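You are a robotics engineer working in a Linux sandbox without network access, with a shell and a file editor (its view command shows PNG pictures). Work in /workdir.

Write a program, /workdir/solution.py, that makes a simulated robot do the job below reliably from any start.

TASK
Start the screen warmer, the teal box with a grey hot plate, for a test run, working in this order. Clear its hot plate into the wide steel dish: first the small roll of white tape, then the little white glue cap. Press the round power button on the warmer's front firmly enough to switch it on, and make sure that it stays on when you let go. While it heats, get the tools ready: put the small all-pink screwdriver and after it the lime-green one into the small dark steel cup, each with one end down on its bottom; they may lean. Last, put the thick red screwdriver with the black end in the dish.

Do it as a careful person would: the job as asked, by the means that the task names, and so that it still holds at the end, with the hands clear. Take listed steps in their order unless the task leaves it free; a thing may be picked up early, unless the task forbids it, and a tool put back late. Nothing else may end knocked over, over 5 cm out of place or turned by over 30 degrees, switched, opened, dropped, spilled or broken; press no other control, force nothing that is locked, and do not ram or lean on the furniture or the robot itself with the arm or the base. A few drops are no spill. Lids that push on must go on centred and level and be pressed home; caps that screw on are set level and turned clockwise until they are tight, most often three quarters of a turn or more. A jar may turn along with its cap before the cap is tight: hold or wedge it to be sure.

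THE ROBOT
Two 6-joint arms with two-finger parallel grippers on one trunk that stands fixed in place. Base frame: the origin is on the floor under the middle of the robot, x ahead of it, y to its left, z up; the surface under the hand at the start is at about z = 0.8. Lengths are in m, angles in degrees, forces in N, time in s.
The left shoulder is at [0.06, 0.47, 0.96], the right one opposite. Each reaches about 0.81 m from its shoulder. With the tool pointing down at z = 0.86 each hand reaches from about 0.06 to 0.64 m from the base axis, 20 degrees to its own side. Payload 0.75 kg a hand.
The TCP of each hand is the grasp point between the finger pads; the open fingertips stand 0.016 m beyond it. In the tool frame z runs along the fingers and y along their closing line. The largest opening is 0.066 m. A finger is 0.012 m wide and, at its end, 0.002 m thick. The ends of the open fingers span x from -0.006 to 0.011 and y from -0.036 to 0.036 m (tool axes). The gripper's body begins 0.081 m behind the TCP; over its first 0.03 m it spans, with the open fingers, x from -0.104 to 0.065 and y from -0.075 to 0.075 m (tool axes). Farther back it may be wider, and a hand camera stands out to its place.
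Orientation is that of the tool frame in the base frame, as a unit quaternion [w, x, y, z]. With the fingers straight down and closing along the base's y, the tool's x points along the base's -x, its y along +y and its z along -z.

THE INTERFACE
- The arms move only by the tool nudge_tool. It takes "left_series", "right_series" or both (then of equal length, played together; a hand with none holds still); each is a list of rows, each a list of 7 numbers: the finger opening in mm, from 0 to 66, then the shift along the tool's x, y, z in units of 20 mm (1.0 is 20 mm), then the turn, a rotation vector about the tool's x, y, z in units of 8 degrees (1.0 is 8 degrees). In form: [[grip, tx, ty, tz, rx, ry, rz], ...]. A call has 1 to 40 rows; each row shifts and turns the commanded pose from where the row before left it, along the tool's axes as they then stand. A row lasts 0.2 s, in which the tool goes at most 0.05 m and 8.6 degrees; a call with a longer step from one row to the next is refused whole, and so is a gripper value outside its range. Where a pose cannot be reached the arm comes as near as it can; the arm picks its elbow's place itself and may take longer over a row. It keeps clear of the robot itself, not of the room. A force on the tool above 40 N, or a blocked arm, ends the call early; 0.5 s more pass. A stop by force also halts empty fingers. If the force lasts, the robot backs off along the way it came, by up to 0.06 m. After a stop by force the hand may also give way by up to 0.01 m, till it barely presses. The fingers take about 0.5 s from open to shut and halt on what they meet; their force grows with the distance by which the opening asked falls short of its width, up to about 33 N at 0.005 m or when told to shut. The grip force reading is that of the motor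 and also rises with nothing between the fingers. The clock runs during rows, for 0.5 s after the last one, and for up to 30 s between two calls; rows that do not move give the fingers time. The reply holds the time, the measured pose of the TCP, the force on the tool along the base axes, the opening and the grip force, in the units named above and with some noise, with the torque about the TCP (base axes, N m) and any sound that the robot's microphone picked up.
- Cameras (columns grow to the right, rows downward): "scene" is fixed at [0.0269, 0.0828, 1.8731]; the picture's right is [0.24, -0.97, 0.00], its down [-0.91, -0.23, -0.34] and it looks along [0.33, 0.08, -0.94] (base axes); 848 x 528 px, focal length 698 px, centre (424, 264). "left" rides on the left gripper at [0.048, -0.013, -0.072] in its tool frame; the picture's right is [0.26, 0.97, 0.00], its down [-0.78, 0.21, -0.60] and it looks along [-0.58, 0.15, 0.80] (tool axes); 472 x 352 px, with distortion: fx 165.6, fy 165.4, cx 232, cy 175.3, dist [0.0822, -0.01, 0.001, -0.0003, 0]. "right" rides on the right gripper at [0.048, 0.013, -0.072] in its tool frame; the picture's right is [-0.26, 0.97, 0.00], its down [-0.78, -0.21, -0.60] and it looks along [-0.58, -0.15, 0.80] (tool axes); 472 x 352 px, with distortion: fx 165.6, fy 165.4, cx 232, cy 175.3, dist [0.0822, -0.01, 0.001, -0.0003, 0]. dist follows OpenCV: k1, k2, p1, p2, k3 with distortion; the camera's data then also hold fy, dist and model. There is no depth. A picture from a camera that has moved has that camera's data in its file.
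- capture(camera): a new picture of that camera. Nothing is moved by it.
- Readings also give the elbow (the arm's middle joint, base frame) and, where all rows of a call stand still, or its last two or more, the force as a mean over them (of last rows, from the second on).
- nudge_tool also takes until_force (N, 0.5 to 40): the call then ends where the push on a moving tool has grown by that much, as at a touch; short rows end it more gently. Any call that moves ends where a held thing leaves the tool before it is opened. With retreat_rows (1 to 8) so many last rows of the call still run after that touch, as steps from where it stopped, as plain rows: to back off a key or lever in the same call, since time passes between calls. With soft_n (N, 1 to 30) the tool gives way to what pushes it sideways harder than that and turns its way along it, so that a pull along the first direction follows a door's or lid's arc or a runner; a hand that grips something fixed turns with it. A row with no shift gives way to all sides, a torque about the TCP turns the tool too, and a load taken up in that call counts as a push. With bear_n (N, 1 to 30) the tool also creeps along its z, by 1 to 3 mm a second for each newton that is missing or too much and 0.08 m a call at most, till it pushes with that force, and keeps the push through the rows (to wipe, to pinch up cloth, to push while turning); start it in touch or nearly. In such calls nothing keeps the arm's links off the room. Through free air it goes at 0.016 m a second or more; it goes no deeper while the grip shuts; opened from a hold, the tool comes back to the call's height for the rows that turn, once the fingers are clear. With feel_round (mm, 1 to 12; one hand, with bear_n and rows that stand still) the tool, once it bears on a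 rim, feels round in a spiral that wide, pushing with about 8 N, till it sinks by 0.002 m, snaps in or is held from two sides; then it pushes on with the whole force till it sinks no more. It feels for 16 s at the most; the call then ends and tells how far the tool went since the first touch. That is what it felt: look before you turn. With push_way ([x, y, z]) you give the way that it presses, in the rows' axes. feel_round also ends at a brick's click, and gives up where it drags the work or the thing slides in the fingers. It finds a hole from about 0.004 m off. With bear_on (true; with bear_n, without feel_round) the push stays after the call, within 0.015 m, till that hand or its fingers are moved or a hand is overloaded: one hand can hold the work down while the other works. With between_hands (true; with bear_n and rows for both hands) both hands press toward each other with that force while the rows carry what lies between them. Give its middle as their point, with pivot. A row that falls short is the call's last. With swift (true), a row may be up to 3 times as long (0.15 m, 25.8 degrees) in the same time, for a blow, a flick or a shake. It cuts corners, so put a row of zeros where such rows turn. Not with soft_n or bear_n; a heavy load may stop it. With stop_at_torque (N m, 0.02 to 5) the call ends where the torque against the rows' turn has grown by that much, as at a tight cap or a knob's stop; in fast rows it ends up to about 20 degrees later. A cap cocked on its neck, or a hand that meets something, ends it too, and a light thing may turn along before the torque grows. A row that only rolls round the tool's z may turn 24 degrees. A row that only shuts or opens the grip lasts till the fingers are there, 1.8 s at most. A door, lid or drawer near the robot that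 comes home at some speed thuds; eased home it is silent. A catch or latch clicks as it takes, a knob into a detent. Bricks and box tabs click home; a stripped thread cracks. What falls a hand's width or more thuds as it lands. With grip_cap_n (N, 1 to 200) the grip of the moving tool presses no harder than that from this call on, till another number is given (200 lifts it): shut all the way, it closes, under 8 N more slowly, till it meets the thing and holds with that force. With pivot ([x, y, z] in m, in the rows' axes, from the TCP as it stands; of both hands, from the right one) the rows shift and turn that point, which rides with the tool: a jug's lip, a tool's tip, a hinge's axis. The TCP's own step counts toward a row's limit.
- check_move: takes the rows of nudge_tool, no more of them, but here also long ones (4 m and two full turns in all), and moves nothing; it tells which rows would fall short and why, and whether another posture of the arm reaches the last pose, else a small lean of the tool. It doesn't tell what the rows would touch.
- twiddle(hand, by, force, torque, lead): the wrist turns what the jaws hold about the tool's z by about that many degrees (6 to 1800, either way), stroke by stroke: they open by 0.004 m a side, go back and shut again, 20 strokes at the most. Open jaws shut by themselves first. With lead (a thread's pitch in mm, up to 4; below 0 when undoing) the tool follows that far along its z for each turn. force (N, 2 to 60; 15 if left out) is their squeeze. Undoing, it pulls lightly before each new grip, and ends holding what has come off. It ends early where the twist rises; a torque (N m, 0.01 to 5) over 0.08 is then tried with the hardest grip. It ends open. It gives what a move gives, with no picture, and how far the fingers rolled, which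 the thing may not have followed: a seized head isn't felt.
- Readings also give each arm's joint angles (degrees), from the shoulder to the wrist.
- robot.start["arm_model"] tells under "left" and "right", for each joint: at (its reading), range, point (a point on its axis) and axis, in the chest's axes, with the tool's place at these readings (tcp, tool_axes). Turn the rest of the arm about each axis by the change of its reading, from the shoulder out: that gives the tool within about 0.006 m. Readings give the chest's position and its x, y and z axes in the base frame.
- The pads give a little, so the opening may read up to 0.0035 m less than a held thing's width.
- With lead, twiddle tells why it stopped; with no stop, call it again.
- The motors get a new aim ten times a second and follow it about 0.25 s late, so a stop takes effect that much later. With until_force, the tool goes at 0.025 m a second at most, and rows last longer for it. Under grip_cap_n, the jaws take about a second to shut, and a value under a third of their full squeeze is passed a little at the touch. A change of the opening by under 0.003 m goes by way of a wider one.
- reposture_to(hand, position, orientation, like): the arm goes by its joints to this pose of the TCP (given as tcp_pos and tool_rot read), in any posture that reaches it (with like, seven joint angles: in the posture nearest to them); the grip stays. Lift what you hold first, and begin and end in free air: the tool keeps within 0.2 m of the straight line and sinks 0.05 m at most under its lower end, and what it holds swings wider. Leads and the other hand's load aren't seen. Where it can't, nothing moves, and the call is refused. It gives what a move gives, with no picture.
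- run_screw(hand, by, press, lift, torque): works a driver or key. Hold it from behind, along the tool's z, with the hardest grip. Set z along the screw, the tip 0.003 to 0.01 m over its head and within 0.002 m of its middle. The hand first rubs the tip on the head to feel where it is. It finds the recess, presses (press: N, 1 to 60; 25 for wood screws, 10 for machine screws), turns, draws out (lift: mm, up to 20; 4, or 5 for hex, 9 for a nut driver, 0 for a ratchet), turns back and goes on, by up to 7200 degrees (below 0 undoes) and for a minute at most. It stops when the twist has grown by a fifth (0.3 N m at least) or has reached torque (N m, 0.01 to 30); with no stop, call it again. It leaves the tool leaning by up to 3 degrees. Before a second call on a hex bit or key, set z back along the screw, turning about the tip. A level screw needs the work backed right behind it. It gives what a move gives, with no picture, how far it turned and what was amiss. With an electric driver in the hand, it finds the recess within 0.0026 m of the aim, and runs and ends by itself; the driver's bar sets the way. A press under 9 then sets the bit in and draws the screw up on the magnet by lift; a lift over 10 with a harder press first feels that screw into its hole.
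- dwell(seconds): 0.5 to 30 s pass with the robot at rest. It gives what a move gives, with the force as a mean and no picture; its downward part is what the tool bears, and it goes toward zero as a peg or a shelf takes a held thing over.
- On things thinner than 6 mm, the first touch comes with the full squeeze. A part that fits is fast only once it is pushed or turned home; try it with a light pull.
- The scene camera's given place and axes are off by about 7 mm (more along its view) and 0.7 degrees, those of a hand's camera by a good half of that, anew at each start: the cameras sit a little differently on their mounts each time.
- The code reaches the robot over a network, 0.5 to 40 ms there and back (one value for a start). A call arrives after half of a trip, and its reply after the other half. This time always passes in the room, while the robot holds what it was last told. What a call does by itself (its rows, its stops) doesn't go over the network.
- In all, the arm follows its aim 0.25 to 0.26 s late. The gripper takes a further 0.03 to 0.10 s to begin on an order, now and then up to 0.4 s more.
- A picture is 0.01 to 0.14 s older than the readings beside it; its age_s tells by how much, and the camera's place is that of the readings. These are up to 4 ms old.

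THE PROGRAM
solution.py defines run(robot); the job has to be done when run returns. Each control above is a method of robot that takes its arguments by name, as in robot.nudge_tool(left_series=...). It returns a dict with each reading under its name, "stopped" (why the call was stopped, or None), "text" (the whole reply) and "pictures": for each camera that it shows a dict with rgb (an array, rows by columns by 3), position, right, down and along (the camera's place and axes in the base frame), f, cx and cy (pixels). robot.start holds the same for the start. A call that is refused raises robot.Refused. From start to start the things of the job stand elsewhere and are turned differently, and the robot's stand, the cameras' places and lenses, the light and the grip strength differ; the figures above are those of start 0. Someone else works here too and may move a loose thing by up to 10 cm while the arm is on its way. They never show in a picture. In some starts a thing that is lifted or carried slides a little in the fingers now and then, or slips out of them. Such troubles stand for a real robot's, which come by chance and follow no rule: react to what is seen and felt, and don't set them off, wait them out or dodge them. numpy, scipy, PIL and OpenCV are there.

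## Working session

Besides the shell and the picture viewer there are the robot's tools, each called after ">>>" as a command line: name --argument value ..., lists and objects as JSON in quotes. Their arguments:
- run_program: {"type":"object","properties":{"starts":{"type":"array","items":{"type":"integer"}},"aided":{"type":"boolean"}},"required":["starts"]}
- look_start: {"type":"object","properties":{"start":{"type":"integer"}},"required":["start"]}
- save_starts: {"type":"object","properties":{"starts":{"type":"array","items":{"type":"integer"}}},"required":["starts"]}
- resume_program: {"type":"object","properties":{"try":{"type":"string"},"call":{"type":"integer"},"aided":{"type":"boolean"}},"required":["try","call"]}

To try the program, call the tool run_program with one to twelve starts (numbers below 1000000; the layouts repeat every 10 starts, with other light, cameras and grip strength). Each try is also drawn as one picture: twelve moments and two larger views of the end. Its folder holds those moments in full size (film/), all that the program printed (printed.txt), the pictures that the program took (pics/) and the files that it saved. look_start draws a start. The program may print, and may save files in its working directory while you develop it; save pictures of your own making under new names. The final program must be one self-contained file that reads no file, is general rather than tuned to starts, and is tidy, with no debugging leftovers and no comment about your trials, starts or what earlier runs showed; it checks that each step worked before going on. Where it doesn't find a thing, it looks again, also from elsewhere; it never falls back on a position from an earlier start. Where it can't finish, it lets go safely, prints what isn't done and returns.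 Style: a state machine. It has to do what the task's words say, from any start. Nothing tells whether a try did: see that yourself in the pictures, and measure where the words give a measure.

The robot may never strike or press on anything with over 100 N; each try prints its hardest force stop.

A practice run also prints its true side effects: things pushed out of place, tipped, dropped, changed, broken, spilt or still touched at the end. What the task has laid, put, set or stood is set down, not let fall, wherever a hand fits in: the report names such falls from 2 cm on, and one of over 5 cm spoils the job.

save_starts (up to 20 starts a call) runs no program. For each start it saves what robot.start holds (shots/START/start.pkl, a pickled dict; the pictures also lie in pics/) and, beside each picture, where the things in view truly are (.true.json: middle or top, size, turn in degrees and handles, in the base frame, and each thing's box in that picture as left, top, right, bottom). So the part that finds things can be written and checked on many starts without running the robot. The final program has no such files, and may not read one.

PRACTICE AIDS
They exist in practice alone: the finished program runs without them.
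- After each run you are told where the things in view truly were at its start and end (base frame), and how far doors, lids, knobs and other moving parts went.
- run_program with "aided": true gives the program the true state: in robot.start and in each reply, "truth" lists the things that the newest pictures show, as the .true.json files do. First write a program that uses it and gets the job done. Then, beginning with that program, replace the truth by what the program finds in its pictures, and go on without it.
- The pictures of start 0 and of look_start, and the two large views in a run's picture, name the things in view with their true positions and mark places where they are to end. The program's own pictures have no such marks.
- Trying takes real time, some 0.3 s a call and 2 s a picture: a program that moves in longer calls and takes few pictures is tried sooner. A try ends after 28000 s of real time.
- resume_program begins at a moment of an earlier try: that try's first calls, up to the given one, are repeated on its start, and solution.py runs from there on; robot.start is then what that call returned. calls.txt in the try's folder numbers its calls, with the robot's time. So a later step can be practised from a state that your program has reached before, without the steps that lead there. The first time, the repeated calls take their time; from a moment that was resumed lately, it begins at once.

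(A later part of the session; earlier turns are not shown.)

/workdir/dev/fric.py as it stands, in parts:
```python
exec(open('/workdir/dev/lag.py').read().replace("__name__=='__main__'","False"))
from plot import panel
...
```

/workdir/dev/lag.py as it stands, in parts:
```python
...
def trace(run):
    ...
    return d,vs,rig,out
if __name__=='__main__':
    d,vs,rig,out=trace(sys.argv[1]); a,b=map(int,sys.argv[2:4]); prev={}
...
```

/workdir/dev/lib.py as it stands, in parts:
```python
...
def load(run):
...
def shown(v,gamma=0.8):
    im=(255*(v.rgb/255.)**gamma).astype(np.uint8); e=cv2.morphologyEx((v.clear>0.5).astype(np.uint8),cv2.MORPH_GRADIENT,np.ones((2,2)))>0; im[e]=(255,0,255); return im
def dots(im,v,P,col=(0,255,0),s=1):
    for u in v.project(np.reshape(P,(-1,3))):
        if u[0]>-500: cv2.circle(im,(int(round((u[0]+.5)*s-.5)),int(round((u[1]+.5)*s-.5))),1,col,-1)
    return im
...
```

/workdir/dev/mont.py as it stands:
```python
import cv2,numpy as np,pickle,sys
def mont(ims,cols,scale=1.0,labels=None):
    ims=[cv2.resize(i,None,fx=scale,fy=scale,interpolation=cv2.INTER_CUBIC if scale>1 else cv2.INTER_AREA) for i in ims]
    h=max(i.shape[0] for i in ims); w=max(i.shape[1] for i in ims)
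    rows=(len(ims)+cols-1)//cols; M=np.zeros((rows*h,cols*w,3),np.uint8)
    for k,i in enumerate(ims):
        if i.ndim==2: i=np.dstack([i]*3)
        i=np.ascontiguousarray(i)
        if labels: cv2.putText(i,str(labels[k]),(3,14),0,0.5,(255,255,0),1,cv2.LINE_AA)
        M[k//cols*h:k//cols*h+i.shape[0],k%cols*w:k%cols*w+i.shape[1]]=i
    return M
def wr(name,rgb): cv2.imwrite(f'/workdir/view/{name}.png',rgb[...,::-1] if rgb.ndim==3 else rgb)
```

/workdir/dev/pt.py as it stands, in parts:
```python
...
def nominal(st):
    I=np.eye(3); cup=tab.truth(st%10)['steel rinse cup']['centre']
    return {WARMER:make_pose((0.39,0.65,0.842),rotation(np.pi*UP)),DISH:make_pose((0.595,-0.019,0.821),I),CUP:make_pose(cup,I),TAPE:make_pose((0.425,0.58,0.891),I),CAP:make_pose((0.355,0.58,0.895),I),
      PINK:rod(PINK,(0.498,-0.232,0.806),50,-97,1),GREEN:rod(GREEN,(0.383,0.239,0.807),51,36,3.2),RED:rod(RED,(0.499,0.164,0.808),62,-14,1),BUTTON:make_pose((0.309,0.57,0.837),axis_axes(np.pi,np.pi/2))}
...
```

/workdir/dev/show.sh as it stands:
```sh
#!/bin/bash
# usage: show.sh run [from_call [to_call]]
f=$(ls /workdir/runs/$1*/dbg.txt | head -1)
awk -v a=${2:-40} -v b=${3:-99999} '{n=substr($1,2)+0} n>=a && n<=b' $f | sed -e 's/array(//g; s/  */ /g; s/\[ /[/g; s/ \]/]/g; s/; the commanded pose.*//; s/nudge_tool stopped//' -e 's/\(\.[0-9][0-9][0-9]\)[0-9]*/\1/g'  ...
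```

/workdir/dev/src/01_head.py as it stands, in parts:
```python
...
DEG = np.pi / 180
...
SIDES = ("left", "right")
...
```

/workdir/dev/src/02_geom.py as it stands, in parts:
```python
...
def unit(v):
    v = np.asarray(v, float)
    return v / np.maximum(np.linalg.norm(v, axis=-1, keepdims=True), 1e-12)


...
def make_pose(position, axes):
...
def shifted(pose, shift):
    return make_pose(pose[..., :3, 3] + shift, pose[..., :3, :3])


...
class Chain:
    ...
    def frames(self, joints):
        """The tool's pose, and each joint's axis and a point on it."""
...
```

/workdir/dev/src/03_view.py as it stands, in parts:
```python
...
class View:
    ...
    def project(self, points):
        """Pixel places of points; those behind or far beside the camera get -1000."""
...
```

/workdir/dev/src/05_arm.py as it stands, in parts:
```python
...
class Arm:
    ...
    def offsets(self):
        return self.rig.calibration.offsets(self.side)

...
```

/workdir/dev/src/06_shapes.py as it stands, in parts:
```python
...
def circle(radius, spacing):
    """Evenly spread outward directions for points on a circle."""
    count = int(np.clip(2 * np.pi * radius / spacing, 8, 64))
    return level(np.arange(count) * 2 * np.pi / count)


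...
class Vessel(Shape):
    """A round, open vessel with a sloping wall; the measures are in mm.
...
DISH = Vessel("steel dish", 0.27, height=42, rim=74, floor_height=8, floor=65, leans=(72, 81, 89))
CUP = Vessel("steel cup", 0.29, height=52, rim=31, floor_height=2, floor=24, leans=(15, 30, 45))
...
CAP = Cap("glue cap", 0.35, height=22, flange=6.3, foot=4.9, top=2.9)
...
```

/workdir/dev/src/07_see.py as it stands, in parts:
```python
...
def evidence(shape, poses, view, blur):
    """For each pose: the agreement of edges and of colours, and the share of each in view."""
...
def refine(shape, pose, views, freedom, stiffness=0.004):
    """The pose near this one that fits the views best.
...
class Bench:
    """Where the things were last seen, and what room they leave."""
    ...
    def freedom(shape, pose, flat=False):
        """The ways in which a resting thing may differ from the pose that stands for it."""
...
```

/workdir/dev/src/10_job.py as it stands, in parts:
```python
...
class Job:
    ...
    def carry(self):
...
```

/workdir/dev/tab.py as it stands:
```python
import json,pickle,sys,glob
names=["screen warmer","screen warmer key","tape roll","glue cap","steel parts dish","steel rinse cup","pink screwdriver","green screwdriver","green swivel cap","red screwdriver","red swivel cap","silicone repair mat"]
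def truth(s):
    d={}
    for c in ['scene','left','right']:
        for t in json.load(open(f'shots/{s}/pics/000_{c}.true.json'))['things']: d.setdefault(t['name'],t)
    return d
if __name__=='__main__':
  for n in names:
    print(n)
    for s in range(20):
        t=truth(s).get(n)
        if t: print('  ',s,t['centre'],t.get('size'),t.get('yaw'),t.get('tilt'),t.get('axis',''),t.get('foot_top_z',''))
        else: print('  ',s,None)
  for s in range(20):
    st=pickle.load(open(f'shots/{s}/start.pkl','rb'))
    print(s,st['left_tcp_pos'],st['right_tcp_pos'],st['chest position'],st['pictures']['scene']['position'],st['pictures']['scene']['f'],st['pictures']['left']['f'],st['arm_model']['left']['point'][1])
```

View /workdir/view/fric.png

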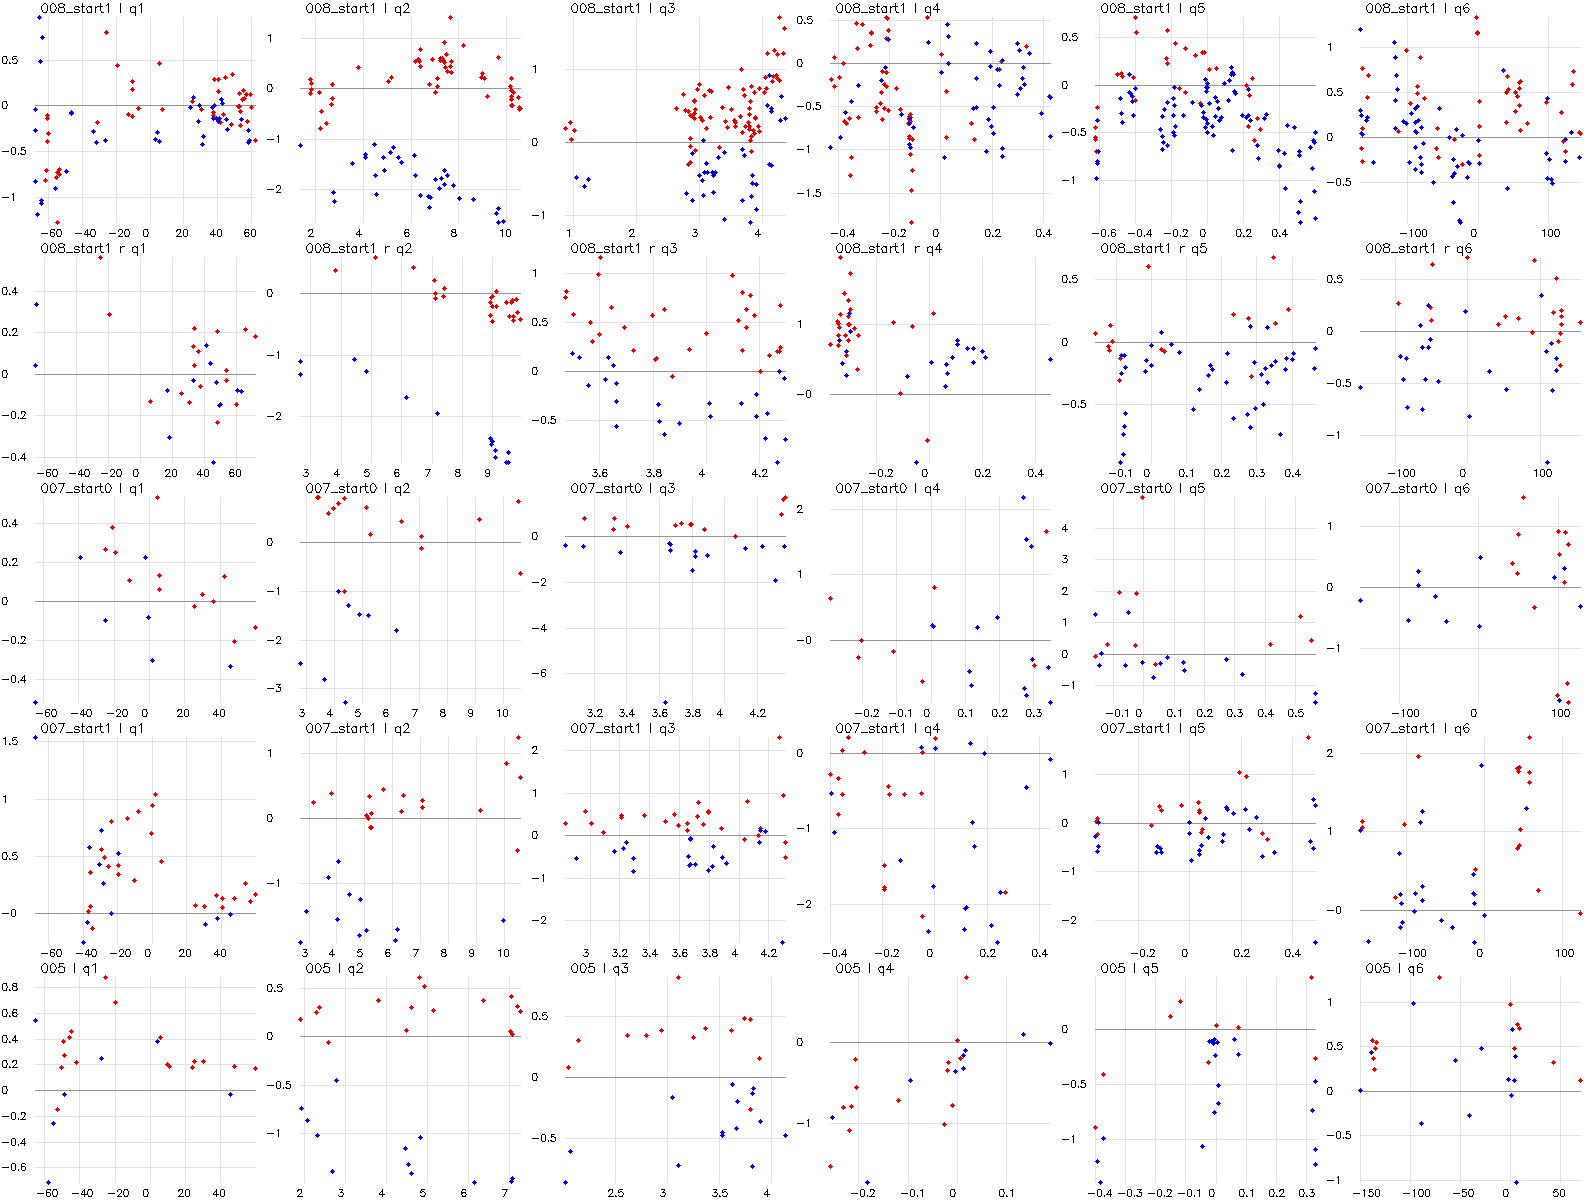

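```bash
cd /workdir; cat > /tmp/a.py <<'EOF'
exec(open('/workdir/dev/lib.py').read())
for run in ['008_start0','008_start1','007_start1']:
  d,vs,rig=load(run); print(run,'offs L',(rig.calibration.offsets('left')/DEG).round(2),'mount',(rig.calibration.values[6:9]*1e3).round(1),(rig.calibration.values[9:12]/DEG).round(2))
  last=None
  for i,(n,k,r) in enumerate(d['calls']):
    if 'truth' in r and n=='nudge_tool' and 'left_series' in k and k['left_series'][-1][0]==0:
        rig.readings=r; a=rig.arms['left']; P=a.pose
        if a.opening<0.004: continue
        T=[t for t in r['truth'] if any(x in t['name'] for x in('tape roll','glue cap','screwdriver')) and np.linalg.norm(np.array(t['centre'])-P[:3,3])<0.05]
        if not T: continue
        t=min(T,key=lambda t:np.linalg.norm(np.array(t['centre'])-P[:3,3])); c=np.array(t['centre']); q=a.joints/DEG
        if last is not None and np.abs(q-last).max()<8: continue
        last=q
        print('  ',i+1,t['name'][:5],((c-P[:3,3])@P[:3,:3]*1e3).round(1),q.round())
EOF
python3 /tmp/a.py
```

```text
008_start0 offs L [ 0.08  0.12 -0.3  -1.25  0.15 -2.16] mount [ 1.2 -0.2 -3.3] [ 0.17 -0.03  0.01]
   55 tape  [ 2.7 -1.3 13.1] [ -38.   23.  102.   42.   81. -131.]
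   58 tape  [ 4.9  3.8 15.7] [ 36.  40.  64.  29.  51. 126.]
   60 tape  [ 5.3 -4.7 18.9] [ 40.  54.  50.   8.  32. -12.]
   73 tape  [ 5.3 -4.8 17.7] [ 40.  58.  51.  12.  24. -16.]
   77 tape  [ 5.5  3.4 19.6] [ 36.  44.  63.  29.  51. 125.]
   79 tape  [ 4.5 -4.8 18.2] [ 39.  53.  50.  10.  32. -14.]
   92 tape  [ 5.  -5.3 18.2] [ 40.  58.  51.  13.  24. -17.]
   95 tape  [ 2.8 -1.1 22.3] [ -38.   19.   98.   41.   87. -126.]
008_start1 offs L [-0.64  0.3  -0.81  2.03  0.74  1.13] mount [-0.8  0.2 -0.8] [ 0.26 -0.06 -0.06]
   57 tape  [ 4.2  0.1 14.7] [  2.  29.  92. -37.  92. 137.]
   60 tape  [ 2.1  0.8 11.8] [ 37.  40.  64.  30.  51. 125.]
   62 tape  [ 6.  -0.  10.7] [43. 57. 43. -2. 32.  2.]
   118 glue  [ 6.4 -1.8 12.6] [ -31.   23.   97.   17.   97. -158.]
   121 glue  [ 2.   0.7 11.3] [ 37.  38.  66.  30.  51. 124.]
   123 glue  [ 5.8  0.4 11.1] [ 41.  52.  47.   8.  41. -12.]
   134 glue  [ 5.9  0.1 10.9] [ 40.  56.  51.   9.  32. -14.]
   310 green [21.1 -2.6 25. ] [ 57.  25. 114. -44.  53. -57.]
   314 green [24.2 -1.3 25.1] [ 23.   8. 113.  24.  57. -89.]
   332 green [30.5 -1.2 22.9] [ 52.  32.  95. -20.  66. -33.]
   335 green [27.8  1.  20.7] [ 40.  16. 112.  47.  34.  99.]
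   337 green [32.9 -0.8 20.6] [ 37.  24.  90.  59.  46. -89.]
   346 green [32.3 -1.4 21.1] [  37.   27.   97.   68.   41. -101.]
   352 green [32.1 -1.8 20. ] [ 52.  27.  93. -20.  72. -35.]
   378 green [-12.    1.7  26.8] [ 56.  40.  85. -27.  85. 147.]
   381 green [-9.9  1.2 25.7] [45. 25. 81. -7. 64. 30.]
   383 green [-13.6   1.9  26.3] [ 40.  39.  56.  27.  83. 105.]
   393 green [-13.1   2.   26.2] [40. 39. 67. 28. 73. 99.]
   421 red s [-30.8   1.1  26.4] [ 40.  29. 100. -19.  32.  41.]
   424 red s [-35.1   0.6  25.8] [ 36.  37.  64.  28.  56. 124.]
   426 red s [-31.1   0.8  24.7] [ 40.  51.  51.  33.  35. -23.]
   435 red s [-31.    0.5  25.2] [ 40.  55.  55.  40.  28. -31.]
007_start1 offs L [-0.58  0.38 -0.67  2.02  0.56  1.12] mount [-0.5  0.1 -0.9] [ 0.24 -0.09 -0.09]
   58 tape  [6.4 0.8 9.5] [ -35.    8.  121.   49.   53. -109.]
   61 tape  [3.1 0.5 9.3] [ 36.  39.  65.  29.  51. 125.]
   63 tape  [4.7 0.9 9.8] [ 40.  59.  36.   7.  48. -12.]
   74 tape  [ 3.5 -0.1  9.6] [ 37.  42.  62.  28.  54. 127.]
   76 tape  [6.1 0.5 9.5] [ 40.  58.  33.   7.  51. -12.]
   83 tape  [5.1 0.1 9.1] [ 40.  62.  37.   7.  43. -12.]
   124 glue  [ 1.8 -2.  11.8] [ -28.   17.  103.   13.   88. -157.]
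```

```bash
cd /workdir; cat > dev/truth.py <<'EOF'
exec(open('/workdir/dev/lib.py').read())
d=pickle.load(open(glob.glob(f'/workdir/runs/{sys.argv[1]}*/log.pkl')[0],'rb')); pat=sys.argv[2].split(','); a,b=map(int,sys.argv[3:5]); last={}
for i,(n,k,r) in enumerate(d['calls']):
    if a<=i+1<=b:
        for t in r.get('truth',[]):
            if any(p in t['name'] for p in pat):
                s=(t['centre'],t.get('tilt'),t.get('yaw'),t.get('foot_top_z'),t.get('now'))
                if last.get(t['name'])!=s: print(i+1,t['name'][:12],*s)
                last[t['name']]=s
EOF
python3 dev/truth.py 008_start1 'parts dish,rinse cup,key' 0 999; python3 dev/truth.py 008_start1 'pink scr' 275 999;  python3 dev/truth.py 008_start1 'green scr' 300 350; python3 dev/truth.py 008_start1 'red scr' 425 999; dev/show.sh 008_start1 382 999 'moved|viewpoint|gone'
```

```text
1 steel parts  [0.595, -0.019, 0.821] 0 -90.0 [0.8, 0.842] None
1 screen warme [0.313, 0.57, 0.837] None None None -0.0
1 steel rinse  [0.426, 0.064, 0.826] 0 59.0 [0.8, 0.852] None
21 battery star [0.558, 0.829, 0.825] None None None -0.0
24 uv glue lamp [0.793, 0.56, 0.915] None None None -0.0
75 steel parts  [0.591, -0.016, 0.821] 0 -91.0 [0.8, 0.842] None
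137 steel parts  [0.59, -0.01, 0.821] 0 -86.0 [0.8, 0.842] None
160 screen warme [0.314, 0.57, 0.837] None None None 0.0012
161 screen warme [0.315, 0.57, 0.837] None None None 0.0015
162 screen warme [0.313, 0.57, 0.837] None None None -0.0
185 screen warme [0.314, 0.57, 0.837] None None None 0.0009
186 screen warme [0.315, 0.57, 0.837] None None None 0.0015
187 screen warme [0.313, 0.57, 0.837] None None None -0.0
350 steel rinse  [0.426, 0.065, 0.826] 0 59.0 [0.8, 0.852] None
351 steel rinse  [0.418, 0.071, 0.826] 0 57.0 [0.8, 0.852] None
396 steel rinse  [0.418, 0.072, 0.826] 0 57.0 [0.8, 0.852] None
421 steel rinse  [0.418, 0.071, 0.826] 0 57.0 [0.8, 0.852] None
438 steel parts  [0.58, 0.006, 0.821] 0 -83.0 [0.8, 0.842] None
275 pink screwdr [0.433, 0.089, 0.913] 147 82.0 [0.867, 0.959] None
276 pink screwdr [0.43, 0.092, 0.919] 147 82.0 [0.873, 0.965] None
277 pink screwdr [0.427, 0.089, 0.889] 147 83.0 [0.843, 0.935] None
278 pink screwdr [0.429, 0.086, 0.887] 147 82.0 [0.841, 0.932] None
279 pink screwdr [0.43, 0.085, 0.886] 147 82.0 [0.84, 0.931] None
280 pink screwdr [0.427, 0.082, 0.868] 147 82.0 [0.822, 0.913] None
281 pink screwdr [0.427, 0.081, 0.864] 147 82.0 [0.818, 0.91] None
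282 pink screwdr [0.428, 0.077, 0.848] 147 82.0 [0.802, 0.894] None
283 pink screwdr [0.428, 0.077, 0.847] 147 82.0 [0.801, 0.893] None
284 pink screwdr [0.428, 0.078, 0.842] 139 83.0 [0.8, 0.884] None
285 pink screwdr [0.428, 0.078, 0.842] 139 85.0 [0.801, 0.884] None
343 pink screwdr [0.429, 0.078, 0.843] 139 79.0 [0.8, 0.885] None
348 pink screwdr [0.429, 0.078, 0.842] 139 79.0 [0.8, 0.885] None
351 pink screwdr [0.422, 0.084, 0.842] 139 86.0 [0.8, 0.885] None
393 pink screwdr [0.422, 0.084, 0.843] 139 85.0 [0.801, 0.884] None
395 pink screwdr [0.422, 0.084, 0.842] 139 85.0 [0.801, 0.884] None
396 pink screwdr [0.422, 0.084, 0.842] 138 85.0 [0.801, 0.884] None
397 pink screwdr [0.424, 0.083, 0.843] 139 90.0 [0.8, 0.885] None
421 pink screwdr [0.424, 0.083, 0.843] 139 92.0 [0.801, 0.885] None
422 pink screwdr [0.424, 0.083, 0.843] 139 90.0 [0.8, 0.885] None
300 green screwd [0.383, 0.239, 0.807] 93 -144.0 [0.798, 0.816] None
312 green screwd [0.38, 0.242, 0.845] 93 -164.0 [0.836, 0.854] None
314 green screwd [0.374, 0.275, 0.874] 147 -100.0 [0.825, 0.923] None
315 green screwd [0.367, 0.22, 0.807] 92 -105.0 [0.799, 0.816] None
332 green screwd [0.365, 0.22, 0.807] 93 -132.0 [0.798, 0.816] None
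333 green screwd [0.363, 0.23, 0.832] 91 -102.0 [0.825, 0.839] None
335 green screwd [0.364, 0.081, 0.883] 78 -63.0 [0.865, 0.901] None
337 green screwd [0.425, 0.048, 0.925] 165 -93.0 [0.871, 0.98] None
339 green screwd [0.425, 0.054, 0.92] 161 -92.0 [0.866, 0.973] None
341 green screwd [0.427, 0.046, 0.924] 164 -93.0 [0.87, 0.978] None
342 green screwd [0.426, 0.05, 0.919] 164 -92.0 [0.864, 0.973] None
343 green screwd [0.421, 0.055, 0.886] 164 -92.0 [0.832, 0.94] None
344 green screwd [0.419, 0.053, 0.885] 164 -92.0 [0.831, 0.94] None
346 green screwd [0.416, 0.054, 0.868] 165 -92.0 [0.814, 0.922] None
347 green screwd [0.415, 0.056, 0.863] 164 -92.0 [0.809, 0.917] None
348 green screwd [0.414, 0.054, 0.856] 162 -88.0 [0.802, 0.91] None
349 green screwd [0.414, 0.054, 0.856] 161 -88.0 [0.802, 0.909] None
350 green screwd [0.413, 0.055, 0.855] 161 -88.0 [0.802, 0.909] None
425 red screwdri [0.501, 0.07, 0.897] 147 -30.0 [0.838, 0.956] None
426 red screwdri [0.588, -0.055, 0.909] 66 -120.0 [0.873, 0.944] None
428 red screwdri [0.588, -0.055, 0.907] 67 -120.0 [0.872, 0.942] None
430 red screwdri [0.588, -0.056, 0.889] 66 -120.0 [0.853, 0.924] None
431 red screwdri [0.586, -0.055, 0.881] 66 -120.0 [0.846, 0.917] None
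432 red screwdri [0.586, -0.055, 0.881] 66 -120.0 [0.845, 0.916] None
433 red screwdri [0.584, -0.057, 0.863] 67 -121.0 [0.828, 0.899] None
434 red screwdri [0.586, -0.056, 0.862] 66 -120.0 [0.827, 0.898] None
435 red screwdri [0.589, -0.055, 0.854] 66 -119.0 [0.818, 0.89] None
436 red screwdri [0.588, -0.055, 0.853] 66 -120.0 [0.817, 0.889] None
437 red screwdri [0.589, -0.053, 0.839] 78 -121.0 [0.814, 0.864] None
438 red screwdri [0.582, -0.035, 0.839] 78 -117.0 [0.814, 0.863] None
[382 861s] follow steel cup 0.34 [-7.883 5.661 0.] [107]
[382 861s] ===== PUT lime-green screwdriver
[382 861s] replan 0.6 [-9.003 12.835 -101.675 22.813 -13.142]
[384 867s] load lime-green screwdriver 0.21 0.011 [-8.842 0.078 -3.323 0. -9.190 0.805] 108
[384 867s] replan 0.6 [-8.792 12.920 -102.394 22.694 -13.024]
[386 870s] load lime-green screwdriver 0.21 0.011 [-7.874 0.414 -1.609 0. -7.445 1.471] 109
[389 873s] steer [-0.4 -0.042 1.910] [-1.171 0.671 0.812] [-4.8 2.8 -0.1] 56
[392 877s] steer [0.607 0.148 3.043] [1.866 1.181 10.351] [1.5 -2.5 -2.9] 62
[394 880s] steer [-1.162 -1.224 1.271] [-0.815 -1.028 10.945] [15.8 -12.7 -0.8] 67
[396 883s] steer [1.594 2.065 -4.432] [1.571 3.861 1.290] [0.5 -2.4 1.3] 70
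[398 888s] ===== CHECK lime-green screwdriver
[401 897s] SETBACK no clear way for the left arm
[401 897s] ===== RECOVER lime-green screwdriver
[403 901s] ===== NEXT lime-green screwdriver
[404 901s] ===== FIND red screwdriver
[409 908s] match red screwdriver 0.47 ([0.493, 0.165 , 0.810]), [-0.974, 0.225, 0.013])) [112, 113, 114]
[409 908s] ===== PICK red screwdriver
[409 908s] plans [0.55 0.32]
[409 908s] grasp [32.022 66.543 -0.014] place [-53.228 -3.116 138.566 113.593 19.418]
[413 925s] steer [-0.718 -0.874 0.483] [-2.673 0.057 -6.570] [1.3 0.8 5.1] 103
[414 925s] follow red screwdriver 0.47 [0.048 0.127 0.] [115]
[416 928s] steer [-0.007 -0.290 1.357] [1.974 -0.449 -1.606] [-11.1 8.2 3.4] 101
[417 928s] follow red screwdriver 0.45 [0.087 -0.211 0.] [116]
[419 930s] steer [-0.627 0.244 0.207] [0.774 -0.367 -2.890] [-11. 9. 3.8] 101
[420 932s] steer [0.520 -0.115 -0.723] [1.374 -0.409 -3.631] [-10.6 7.7 4.8] 100
[421 934s] gripped 0.013 0.016 23.1
[422 936s] ===== CARRY red screwdriver
[423 936s] load red screwdriver 0.37 0.013 [-0.491 0.071 0.344 -0. 0.932 0.714] 117
[425 942s] follow steel dish 0.45 [-0.305 -0.069 0.] [118]
[425 942s] ===== PUT red screwdriver
[425 942s] replan 0.22 [-53.475 -0.739 137.289 112.044 16.985]
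[427 951s] load red screwdriver 0.3 0.013 [0.039 0.170 -0.203 0. -0.144 0.372] 119
[427 951s] replan 0.22 [-53.354 0.485 136.691 111.953 16.437]
[429 954s] load red screwdriver 0.31 0.013 [0.359 0.035 0.653 -0. 0.395 -0.107] 120
[429 954s] steer [-1.055 -0.479 -0.391] [-1.071 -0.744 -0.816] [-22.2 18.2 0.3] 51
[432 958s] steer [0.659 0.556 2.487] [-2.088 0.142 -1.769] [0.3 0.2 4.1] 54
[434 961s] steer [0.409 0.717 0.233] [0.380 2.192 -2.344] [-1.7 0.4 3.6] 54
[436 964s] steer [-1.767 -0.102 -5.219] [-3.374 2.098 -13.255] [-15.3 12. 7.5] 54
[438 969s] ===== CHECK red screwdriver
[444 987s] match steel dish 0.43 ([0.579, 0.006, 0.824]), [0., 0., 1.])) [121, 122]
[444 987s] match tape roll 0.47 ([0.586, 0.002, 0.820]), [0., 0., 1.])) [121, 122]
[444 987s] CHECK tape roll True True
[444 987s] match glue cap 0.37 ([0.569, 0.022, 0.824]), [0., 0., 1.])) [121, 122]
[444 987s] CHECK glue cap True True
[444 987s] match red screwdriver 0.4 ([0.577 , -0.031, 0.838]), [-0.796, 0.561, -0.225])) [121, 122]
[444 987s] CHECK red screwdriver True True
[444 987s] ===== NEXT red screwdriver
[444 987s] ===== FINISH red screwdriver
[446 1000s] cpu 176.178
```

```bash
cd /workdir; cat > dev/fitplay.py <<'EOF'
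exec(open('/workdir/dev/lag.py').read().replace("__name__=='__main__'","False"))
from scipy.optimize import least_squares
def lever(chain,q):
    T,ax,pt=chain.frames(q); out=unit((pt[...,4,:]-chain.shoulder)*(1,1,0)); return np.sum((pt[...,2,:]+pt[...,4,:]-2*chain.shoulder)*out,-1)/2
for run in sys.argv[1:]:
  d,vs,rig,out=trace(run)
  for side in SIDES:
    O=[o for o in out if o['side']==side]
    if len(O)<25: continue
    L=[lever(rig.arms[side].chain,o['qc']) for o in O]
    def res(p,j):
        l=0; R=[]; prev=None
        for o,lv in zip(O,L):
            x=o['qc'][:,j]/DEG; qs=x[0]-l
            for c,v in zip(x[1:],lv[1:]):
                if j==1: hi=p[2]*v; lo=hi-p[0]-p[1]*v
                else: hi=p[0]/2; lo=-hi
                qs=c-np.clip(c-qs,lo,hi)
            l=x[-1]-qs; b=qs-o['q'][j]/DEG
            if o['stopped']: l=0; prev=None; continue
            if prev is not None and np.abs(o['qc'][-1]-o['qc'][0]).max()<12*DEG: R.append(b-prev)
            prev=b
        return np.array(R)
    s=f'{run} {side} n={len(O)}'
    for j in range(6):
        r=least_squares(res,[1,3,0] if j==1 else [0.5],args=(j,),loss='soft_l1',f_scale=0.15,diff_step=0.02)
        s+=f' | q{j+1} {r.x.round(2)} mad {1.48*np.median(np.abs(r.fun)):.2f}'
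    print(s)
EOF
python3 dev/fitplay.py 008_start1 008_start0 007_start0 007_start1 006 005
```

```text
008_start1 left n=228 | q1 [0.16] mad 0.08 | q2 [ 0.48  6.68 -6.79] mad 0.12 | q3 [0.8] mad 0.18 | q4 [0.15] mad 0.20 | q5 [0.37] mad 0.21 | q6 [0.23] mad 0.19
008_start1 right n=86 | q1 [0.19] mad 0.06 | q2 [-3.26 14.61  8.36] mad 0.13 | q3 [0.62] mad 0.38 | q4 [0.34] mad 0.18 | q5 [0.3] mad 0.27 | q6 [0.47] mad 0.24
008_start0 left n=76 | q1 [0.15] mad 0.04 | q2 [-0.38  8.88  7.39] mad 0.15 | q3 [0.97] mad 0.23 | q4 [0.12] mad 0.24 | q5 [0.25] mad 0.31 | q6 [0.56] mad 0.34
007_start0 left n=43 | q1 [0.28] mad 0.14 | q2 [ 1.    3.   -2.69] mad 0.12 | q3 [0.91] mad 0.18 | q4 [0.5] mad 0.21 | q5 [0.5] mad 0.28 | q6 [0.5] mad 0.34
007_start1 left n=76 | q1 [0.13] mad 0.11 | q2 [ 1.65  0.73 -3.52] mad 0.08 | q3 [0.72] mad 0.22 | q4 [0.16] mad 0.20 | q5 [0.35] mad 0.17 | q6 [0.26] mad 0.17
006 left n=98 | q1 [0.24] mad 0.07 | q2 [1.32 3.07 8.58] mad 0.07 | q3 [0.74] mad 0.10 | q4 [0.21] mad 0.11 | q5 [0.11] mad 0.15 | q6 [0.56] mad 0.16
005 left n=61 | q1 [0.37] mad 0.09 | q2 [ 0.61 26.12 18.55] mad 0.08 | q3 [0.75] mad 0.07 | q4 [0.14] mad 0.20 | q5 [0.73] mad 0.20 | q6 [0.4] mad 0.16
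```

```bash
cd /workdir; cat > /tmp/a.py <<'EOF'
exec(open('/workdir/dev/lib.py').read()); exec(open('/workdir/dev/pt.py').read())
ims=[]
for run,L in (('008_start0',[(26,DISH),(27,DISH),(31,DISH)]),('008_start1',[(26,DISH),(27,DISH),(45,DISH),(46,DISH),(65,CUP),(66,CUP),(70,CUP),(79,CUP),(80,CUP),(97,CUP),(98,CUP),(107,CUP),(108,CUP),(118,DISH),(119,DISH)])):
    d,vs,rig=load(run)
    for i,sh in L:
        v=vs[i]; t=[t for t in d['calls'][v.call-1][2]['truth'] if ('parts dish' if sh is DISH else 'rinse cup') in t['name']][0]; P=make_pose(np.array(t['centre'])+(0,0,0.001),np.eye(3))
        p,q=refine(sh,P,[v],Bench.freedom(sh,P,flat=True)); print(run,i,sh.name,round(q,2),((p-P)[:2,3]*1e3).round(1),'seen',evidence(sh,p[None],v,0)[1,0,0].round(2))
        if i in(27,46,66,98,108,119) and run[-1]=='1': ims.append(dots(shown(v),v,carry(p,sh.marks['edge'][:,0])))
wr('hover',mont(ims,3))
# floor of the dish
d,vs,rig=load('008_start1')
for fh,fr in((8,65),(14,65),(14,64),(14,66),(11,65),(14,62)):
    sh=Vessel('d',.2,42,74,fh,fr,(1,)); P=make_pose((.591,-.016,.822),np.eye(3)); p,q=refine(sh,P,[vs[29],vs[30],vs[0]][:2],Bench.freedom(sh,P)); p2,q2=refine(sh,shifted(P,np.array((.004,-.003,0))),vs[:17],Bench.freedom(sh,P)); print(fh,fr,round(q,3),p[:3,3],round(q2,3),p2[:3,3])
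EOF
python3 /tmp/a.py
```

```text
008_start0 26 steel dish 0.52 [4.7 0.2] seen 0.71
008_start0 27 steel dish 0.32 [5.3 1.6] seen 0.72
008_start0 31 steel dish 0.35 [4.7 1.5] seen 0.73
008_start1 26 steel dish 0.5 [ 2.3 -2. ] seen 0.69
008_start1 27 steel dish 0.39 [ 3.2 -1.2] seen 0.57
008_start1 45 steel dish 0.51 [ 3.1 -2. ] seen 0.88
008_start1 46 steel dish 0.38 [ 4.2 -2.1] seen 0.78
008_start1 65 steel cup 0.44 [-0.6 -0.6] seen 1.0
008_start1 66 steel cup 0.0 [0. 0.] seen 0.0
008_start1 70 steel cup 0.0 [0. 0.] seen 0.0
008_start1 79 steel cup 0.48 [ 2.1 -0.3] seen 0.85
008_start1 80 steel cup 0.0 [0. 0.] seen 0.0
008_start1 97 steel cup 0.41 [-0.  -0.9] seen 1.0
008_start1 98 steel cup 0.0 [0. 0.] seen 0.0
008_start1 107 steel cup 0.43 [0.3 0.7] seen 1.0
008_start1 108 steel cup 0.0 [0. 0.] seen 0.0
008_start1 118 steel dish 0.52 [ 2.2 -1.9] seen 0.86
008_start1 119 steel dish 0.41 [ 6.4 -3.4] seen 0.55
8 65 0.468 [ 0.5915 -0.0153  0.8238] 0.396 [ 0.5943 -0.0185  0.8224]
14 65 0.394 [ 0.5899 -0.0162  0.8177] 0.446 [ 0.5938 -0.0194  0.8212]
14 64 0.445 [ 0.5908 -0.0154  0.821 ] 0.47 [ 0.5944 -0.0192  0.8213]
14 66 0.396 [ 0.5903 -0.0159  0.8171] 0.425 [ 0.593  -0.0192  0.8208]
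11 65 0.458 [ 0.5906 -0.0151  0.8219] 0.433 [ 0.5938 -0.0186  0.8226]
14 62 0.578 [ 0.5916 -0.0153  0.8236] 0.472 [ 0.5944 -0.019   0.8225]
```

View /workdir/view/hover.png

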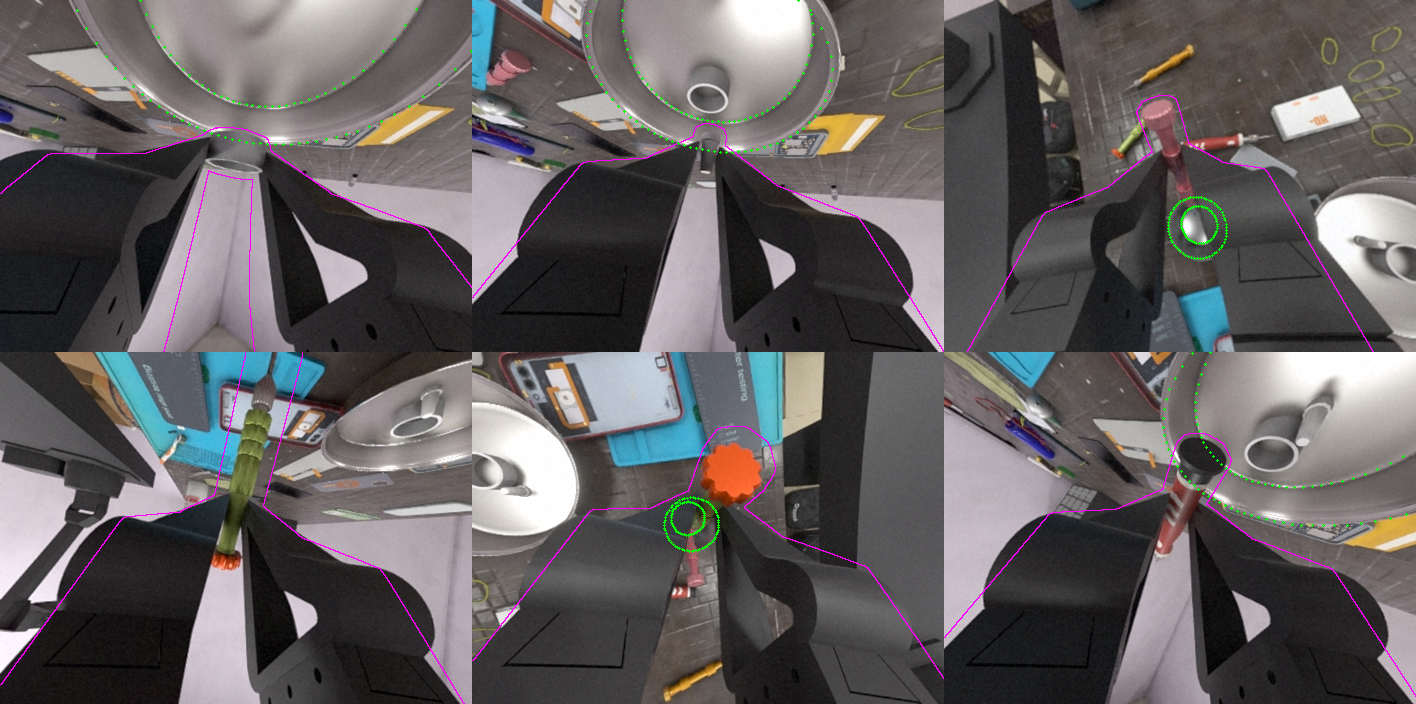

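```bash
cd /workdir; cat > /tmp/a.py <<'EOF'
exec(open('/workdir/dev/lib.py').read()); exec(open('/workdir/dev/pt.py').read())
sets=[]
for run,st in (('008_start1',1),('008_start0',0),('005',5)):
    d,vs,rig=load(run); sets.append((vs[:17] if st!=5 else vs[:17],nominal(st)))
    if st==1: extra={DISH:[([vs[29],vs[30]],(.591,-.016)),([vs[48],vs[49]],(.590,-.010))],CUP:[([vs[65],vs[79],vs[82],vs[83]],(.426,.064))]}
for base,opts in ((DISH,[(42,74,14,62),(42,75,14,62),(42,73,14,62),(42,74,14,61),(42,74,14,63),(42,75,14,63),(42,74,12,62),(42,73,14,61)]),(CUP,[(52,31,2,24),(52,31,4,24),(52,31,4,25),(52,31,4,23),(52,32,4,24),(52,30,4,24),(52,31,4,26)])):
  for o in opts:
    sh=Vessel('d',.2,*o,(1,)); s=str(o)
    for views,P in [(v,n[base]) for v,n in sets]+[(v,make_pose((*c,.8+o[0]/2000),np.eye(3))) for v,c in extra[base]]:
        p,q=refine(sh,P,views,Bench.freedom(sh,P)); s+=f'  {q:.2f} dz {(p-P)[2,3]*1e3:4.1f}'
    print(s)
EOF
python3 /tmp/a.py; python3 - <<'EOF'
import pickle
d=pickle.load(open('/workdir/runs/008_start1/log.pkl','rb'))
for n,k,r in d['calls'][58:60]: print(n,{a:b for a,b in r.items() if a not in('truth','text')})
EOF
```

```text
(42, 74, 14, 62)  0.47 dz  1.5  0.42 dz  1.3  0.43 dz  0.8  0.58 dz  2.6  0.57 dz  2.7
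(42, 75, 14, 62)  0.50 dz  0.7  0.44 dz  0.7  0.48 dz  0.7  0.59 dz  1.4  0.60 dz  1.5
(42, 73, 14, 62)  0.44 dz  1.8  0.39 dz -1.6  0.40 dz  1.5  0.51 dz  2.8  0.50 dz  2.4
(42, 74, 14, 61)  0.44 dz  2.0  0.38 dz -0.8  0.42 dz  0.5  0.54 dz  3.3  0.53 dz  3.3
(42, 74, 14, 63)  0.48 dz  0.6  0.44 dz  0.4  0.45 dz  0.1  0.51 dz  0.3  0.52 dz  0.6
(42, 75, 14, 63)  0.52 dz  0.2  0.47 dz -0.7  0.49 dz  0.0  0.59 dz  0.9  0.61 dz  1.0
(42, 74, 12, 62)  0.43 dz  2.3  0.38 dz  2.3  0.40 dz  0.5  0.56 dz  2.9  0.56 dz  3.2
(42, 73, 14, 61)  0.41 dz -1.3  0.37 dz -1.1  0.39 dz -1.2  0.52 dz  4.2  0.49 dz  4.0
(52, 31, 2, 24)  0.38 dz -2.4  0.33 dz -2.5  0.37 dz -2.9  0.38 dz -0.2
(52, 31, 4, 24)  0.38 dz -2.3  0.34 dz -2.5  0.37 dz -3.1  0.41 dz -1.3
(52, 31, 4, 25)  0.40 dz -2.1  0.34 dz -2.6  0.37 dz -3.1  0.42 dz -1.6
(52, 31, 4, 23)  0.37 dz -2.5  0.32 dz -2.3  0.36 dz -2.7  0.38 dz -0.4
(52, 32, 4, 24)  0.42 dz  0.5  0.36 dz -0.4  0.39 dz  1.4  0.46 dz  0.9
(52, 30, 4, 24)  0.34 dz  1.4  0.29 dz -2.4  0.34 dz -3.4  0.38 dz -0.0
(52, 31, 4, 26)  0.41 dz -2.2  0.33 dz -3.0  0.37 dz -3.3  0.39 dz -1.6
capture {'stopped': None, 'taken': ''}
nudge_tool {'stopped': None, 'clock': 161.6, 'left_tcp_pos': [0.5074, 0.041, 0.9155], 'left_tool_rot': [0.174, 0.729, -0.617, 0.242], 'left_force': [3.3, -1.3, 7.5], 'left_wrist_torque': [0.26, 0.28, -0.19], 'left_opening': 0.0316, 'left_grip_force': 10.6, 'left_joint angles': [37.2, 39.4, 0.0, 64.9, 27.5, 50.7, 123.8], 'left_elbow': [0.248, 0.327, 1.154], 'right_tcp_pos': [0.1621, -0.6876, 1.0775], 'right_tool_rot': [0.001, 0.536, 0.844, 0.007], 'right_force': [-0.6, -0.8, -0.1], 'right_wrist_torque': [0.02, 0.03, -0.01], 'right_opening': 0.066, 'right_grip_force': 0.1, 'right_joint angles': [-65.5, -22.2, 0.0, 108.9, 0.8, 93.6, -0.7], 'right_elbow':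 [0.036, -0.417, 1.2599], "left joints allow a turn about the tool's z of": [300.0, -50.0], 'chest position': [0.0, -0.0001, 0.9599], 'chest axes': [[1.0, 0.0, 0.0], [0.0, 1.0, 0.0], [0.0, 0.0, 1.0]]}
```

```bash
cd /workdir; sed -i 's/for base,opts in .*/for base,opts in ((DISH,[(42,75,14,63),(42,76,14,63),(42,76,14,64),(42,75.5,14,63.5),(42,77,14,64)]),(CUP,[(52,32,4,25),(52,32,4,26),(52,33,4,25),(52,33,4,26),(52,32.5,4,26),(52,32,4,27)])):/' /tmp/a.py; python3 /tmp/a.py
cat > /tmp/b.py <<'EOF'
exec(open('/workdir/dev/lib.py').read()); exec(open('/workdir/dev/pt.py').read())
d,vs,rig=load('008_start1'); N=nominal(1)
print([(s[0],round(s[2],2),s[3]) for s in d['stash'] if s[0]=='glue cap'])
bad=[s for s in d['stash'] if s[0]=='glue cap'][1][1]
ims=[shown(vs[i]) for i in (17,18,32,33,34,35)]
for im,i in zip(ims,(17,18,32,33,34,35)):
    for P,c in((N[CAP],(0,255,0)),(bad,(255,0,0))):
        u=vs[i].project(P[:3,3]); cv2.circle(im,tuple(int(x) for x in u),22,c,1)
wr('cap',mont(ims,3))
EOF
python3 /tmp/b.py
```

```text
(42, 75, 14, 63)  0.52 dz  0.2  0.47 dz -0.7  0.49 dz  0.0  0.59 dz  0.9  0.61 dz  1.0
(42, 76, 14, 63)  0.53 dz  0.1  0.50 dz -0.9  0.50 dz  0.3  0.56 dz -0.3  0.58 dz -0.2
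(42, 76, 14, 64)  0.51 dz -0.4  0.50 dz -1.5  0.48 dz -0.5  0.51 dz -1.2  0.55 dz -0.7
(42, 75.5, 14, 63.5)  0.52 dz -0.2  0.49 dz -1.0  0.49 dz -0.1  0.56 dz  0.1  0.60 dz  0.1
(42, 77, 14, 64)  0.47 dz -0.3  0.49 dz -1.4  0.45 dz  0.0  0.47 dz -1.8  0.49 dz -1.6
(52, 32, 4, 25)  0.42 dz -0.3  0.36 dz -1.0  0.38 dz  1.1  0.43 dz -2.9
(52, 32, 4, 26)  0.41 dz -0.5  0.35 dz -1.6  0.37 dz -1.9  0.39 dz -3.3
(52, 33, 4, 25)  0.46 dz  0.3  0.40 dz -2.0  0.43 dz  0.1  0.40 dz -1.3
(52, 33, 4, 26)  0.44 dz  0.1  0.39 dz -2.1  0.42 dz -0.0  0.34 dz -1.6
(52, 32.5, 4, 26)  0.43 dz  0.1  0.37 dz -2.4  0.40 dz -0.1  0.38 dz -4.0
(52, 32, 4, 27)  0.39 dz -1.0  0.33 dz -1.9  0.35 dz -0.1  0.34 dz -3.5
[('glue cap', np.float64(0.2), [0, 17, 18]), ('glue cap', np.float64(0.4), [34, 35, 36]), ('glue cap', np.float64(0.05), [37]), ('glue cap', np.float64(0.43), [39, 40, 41]), ('glue cap', np.float64(0.59), [42]), ('glue cap', np.float64(0.64), [43]), ('glue cap', np.float64(0.62), [44]), ('glue cap', np.float64(0.61), [46]), ('glue cap', np.float64(0.58), [47]), ('glue cap', -1, []), ('glue cap', np.float64(0.39), [48, 49]), ('glue cap', np.float64(0.37), [121, 122])]
```

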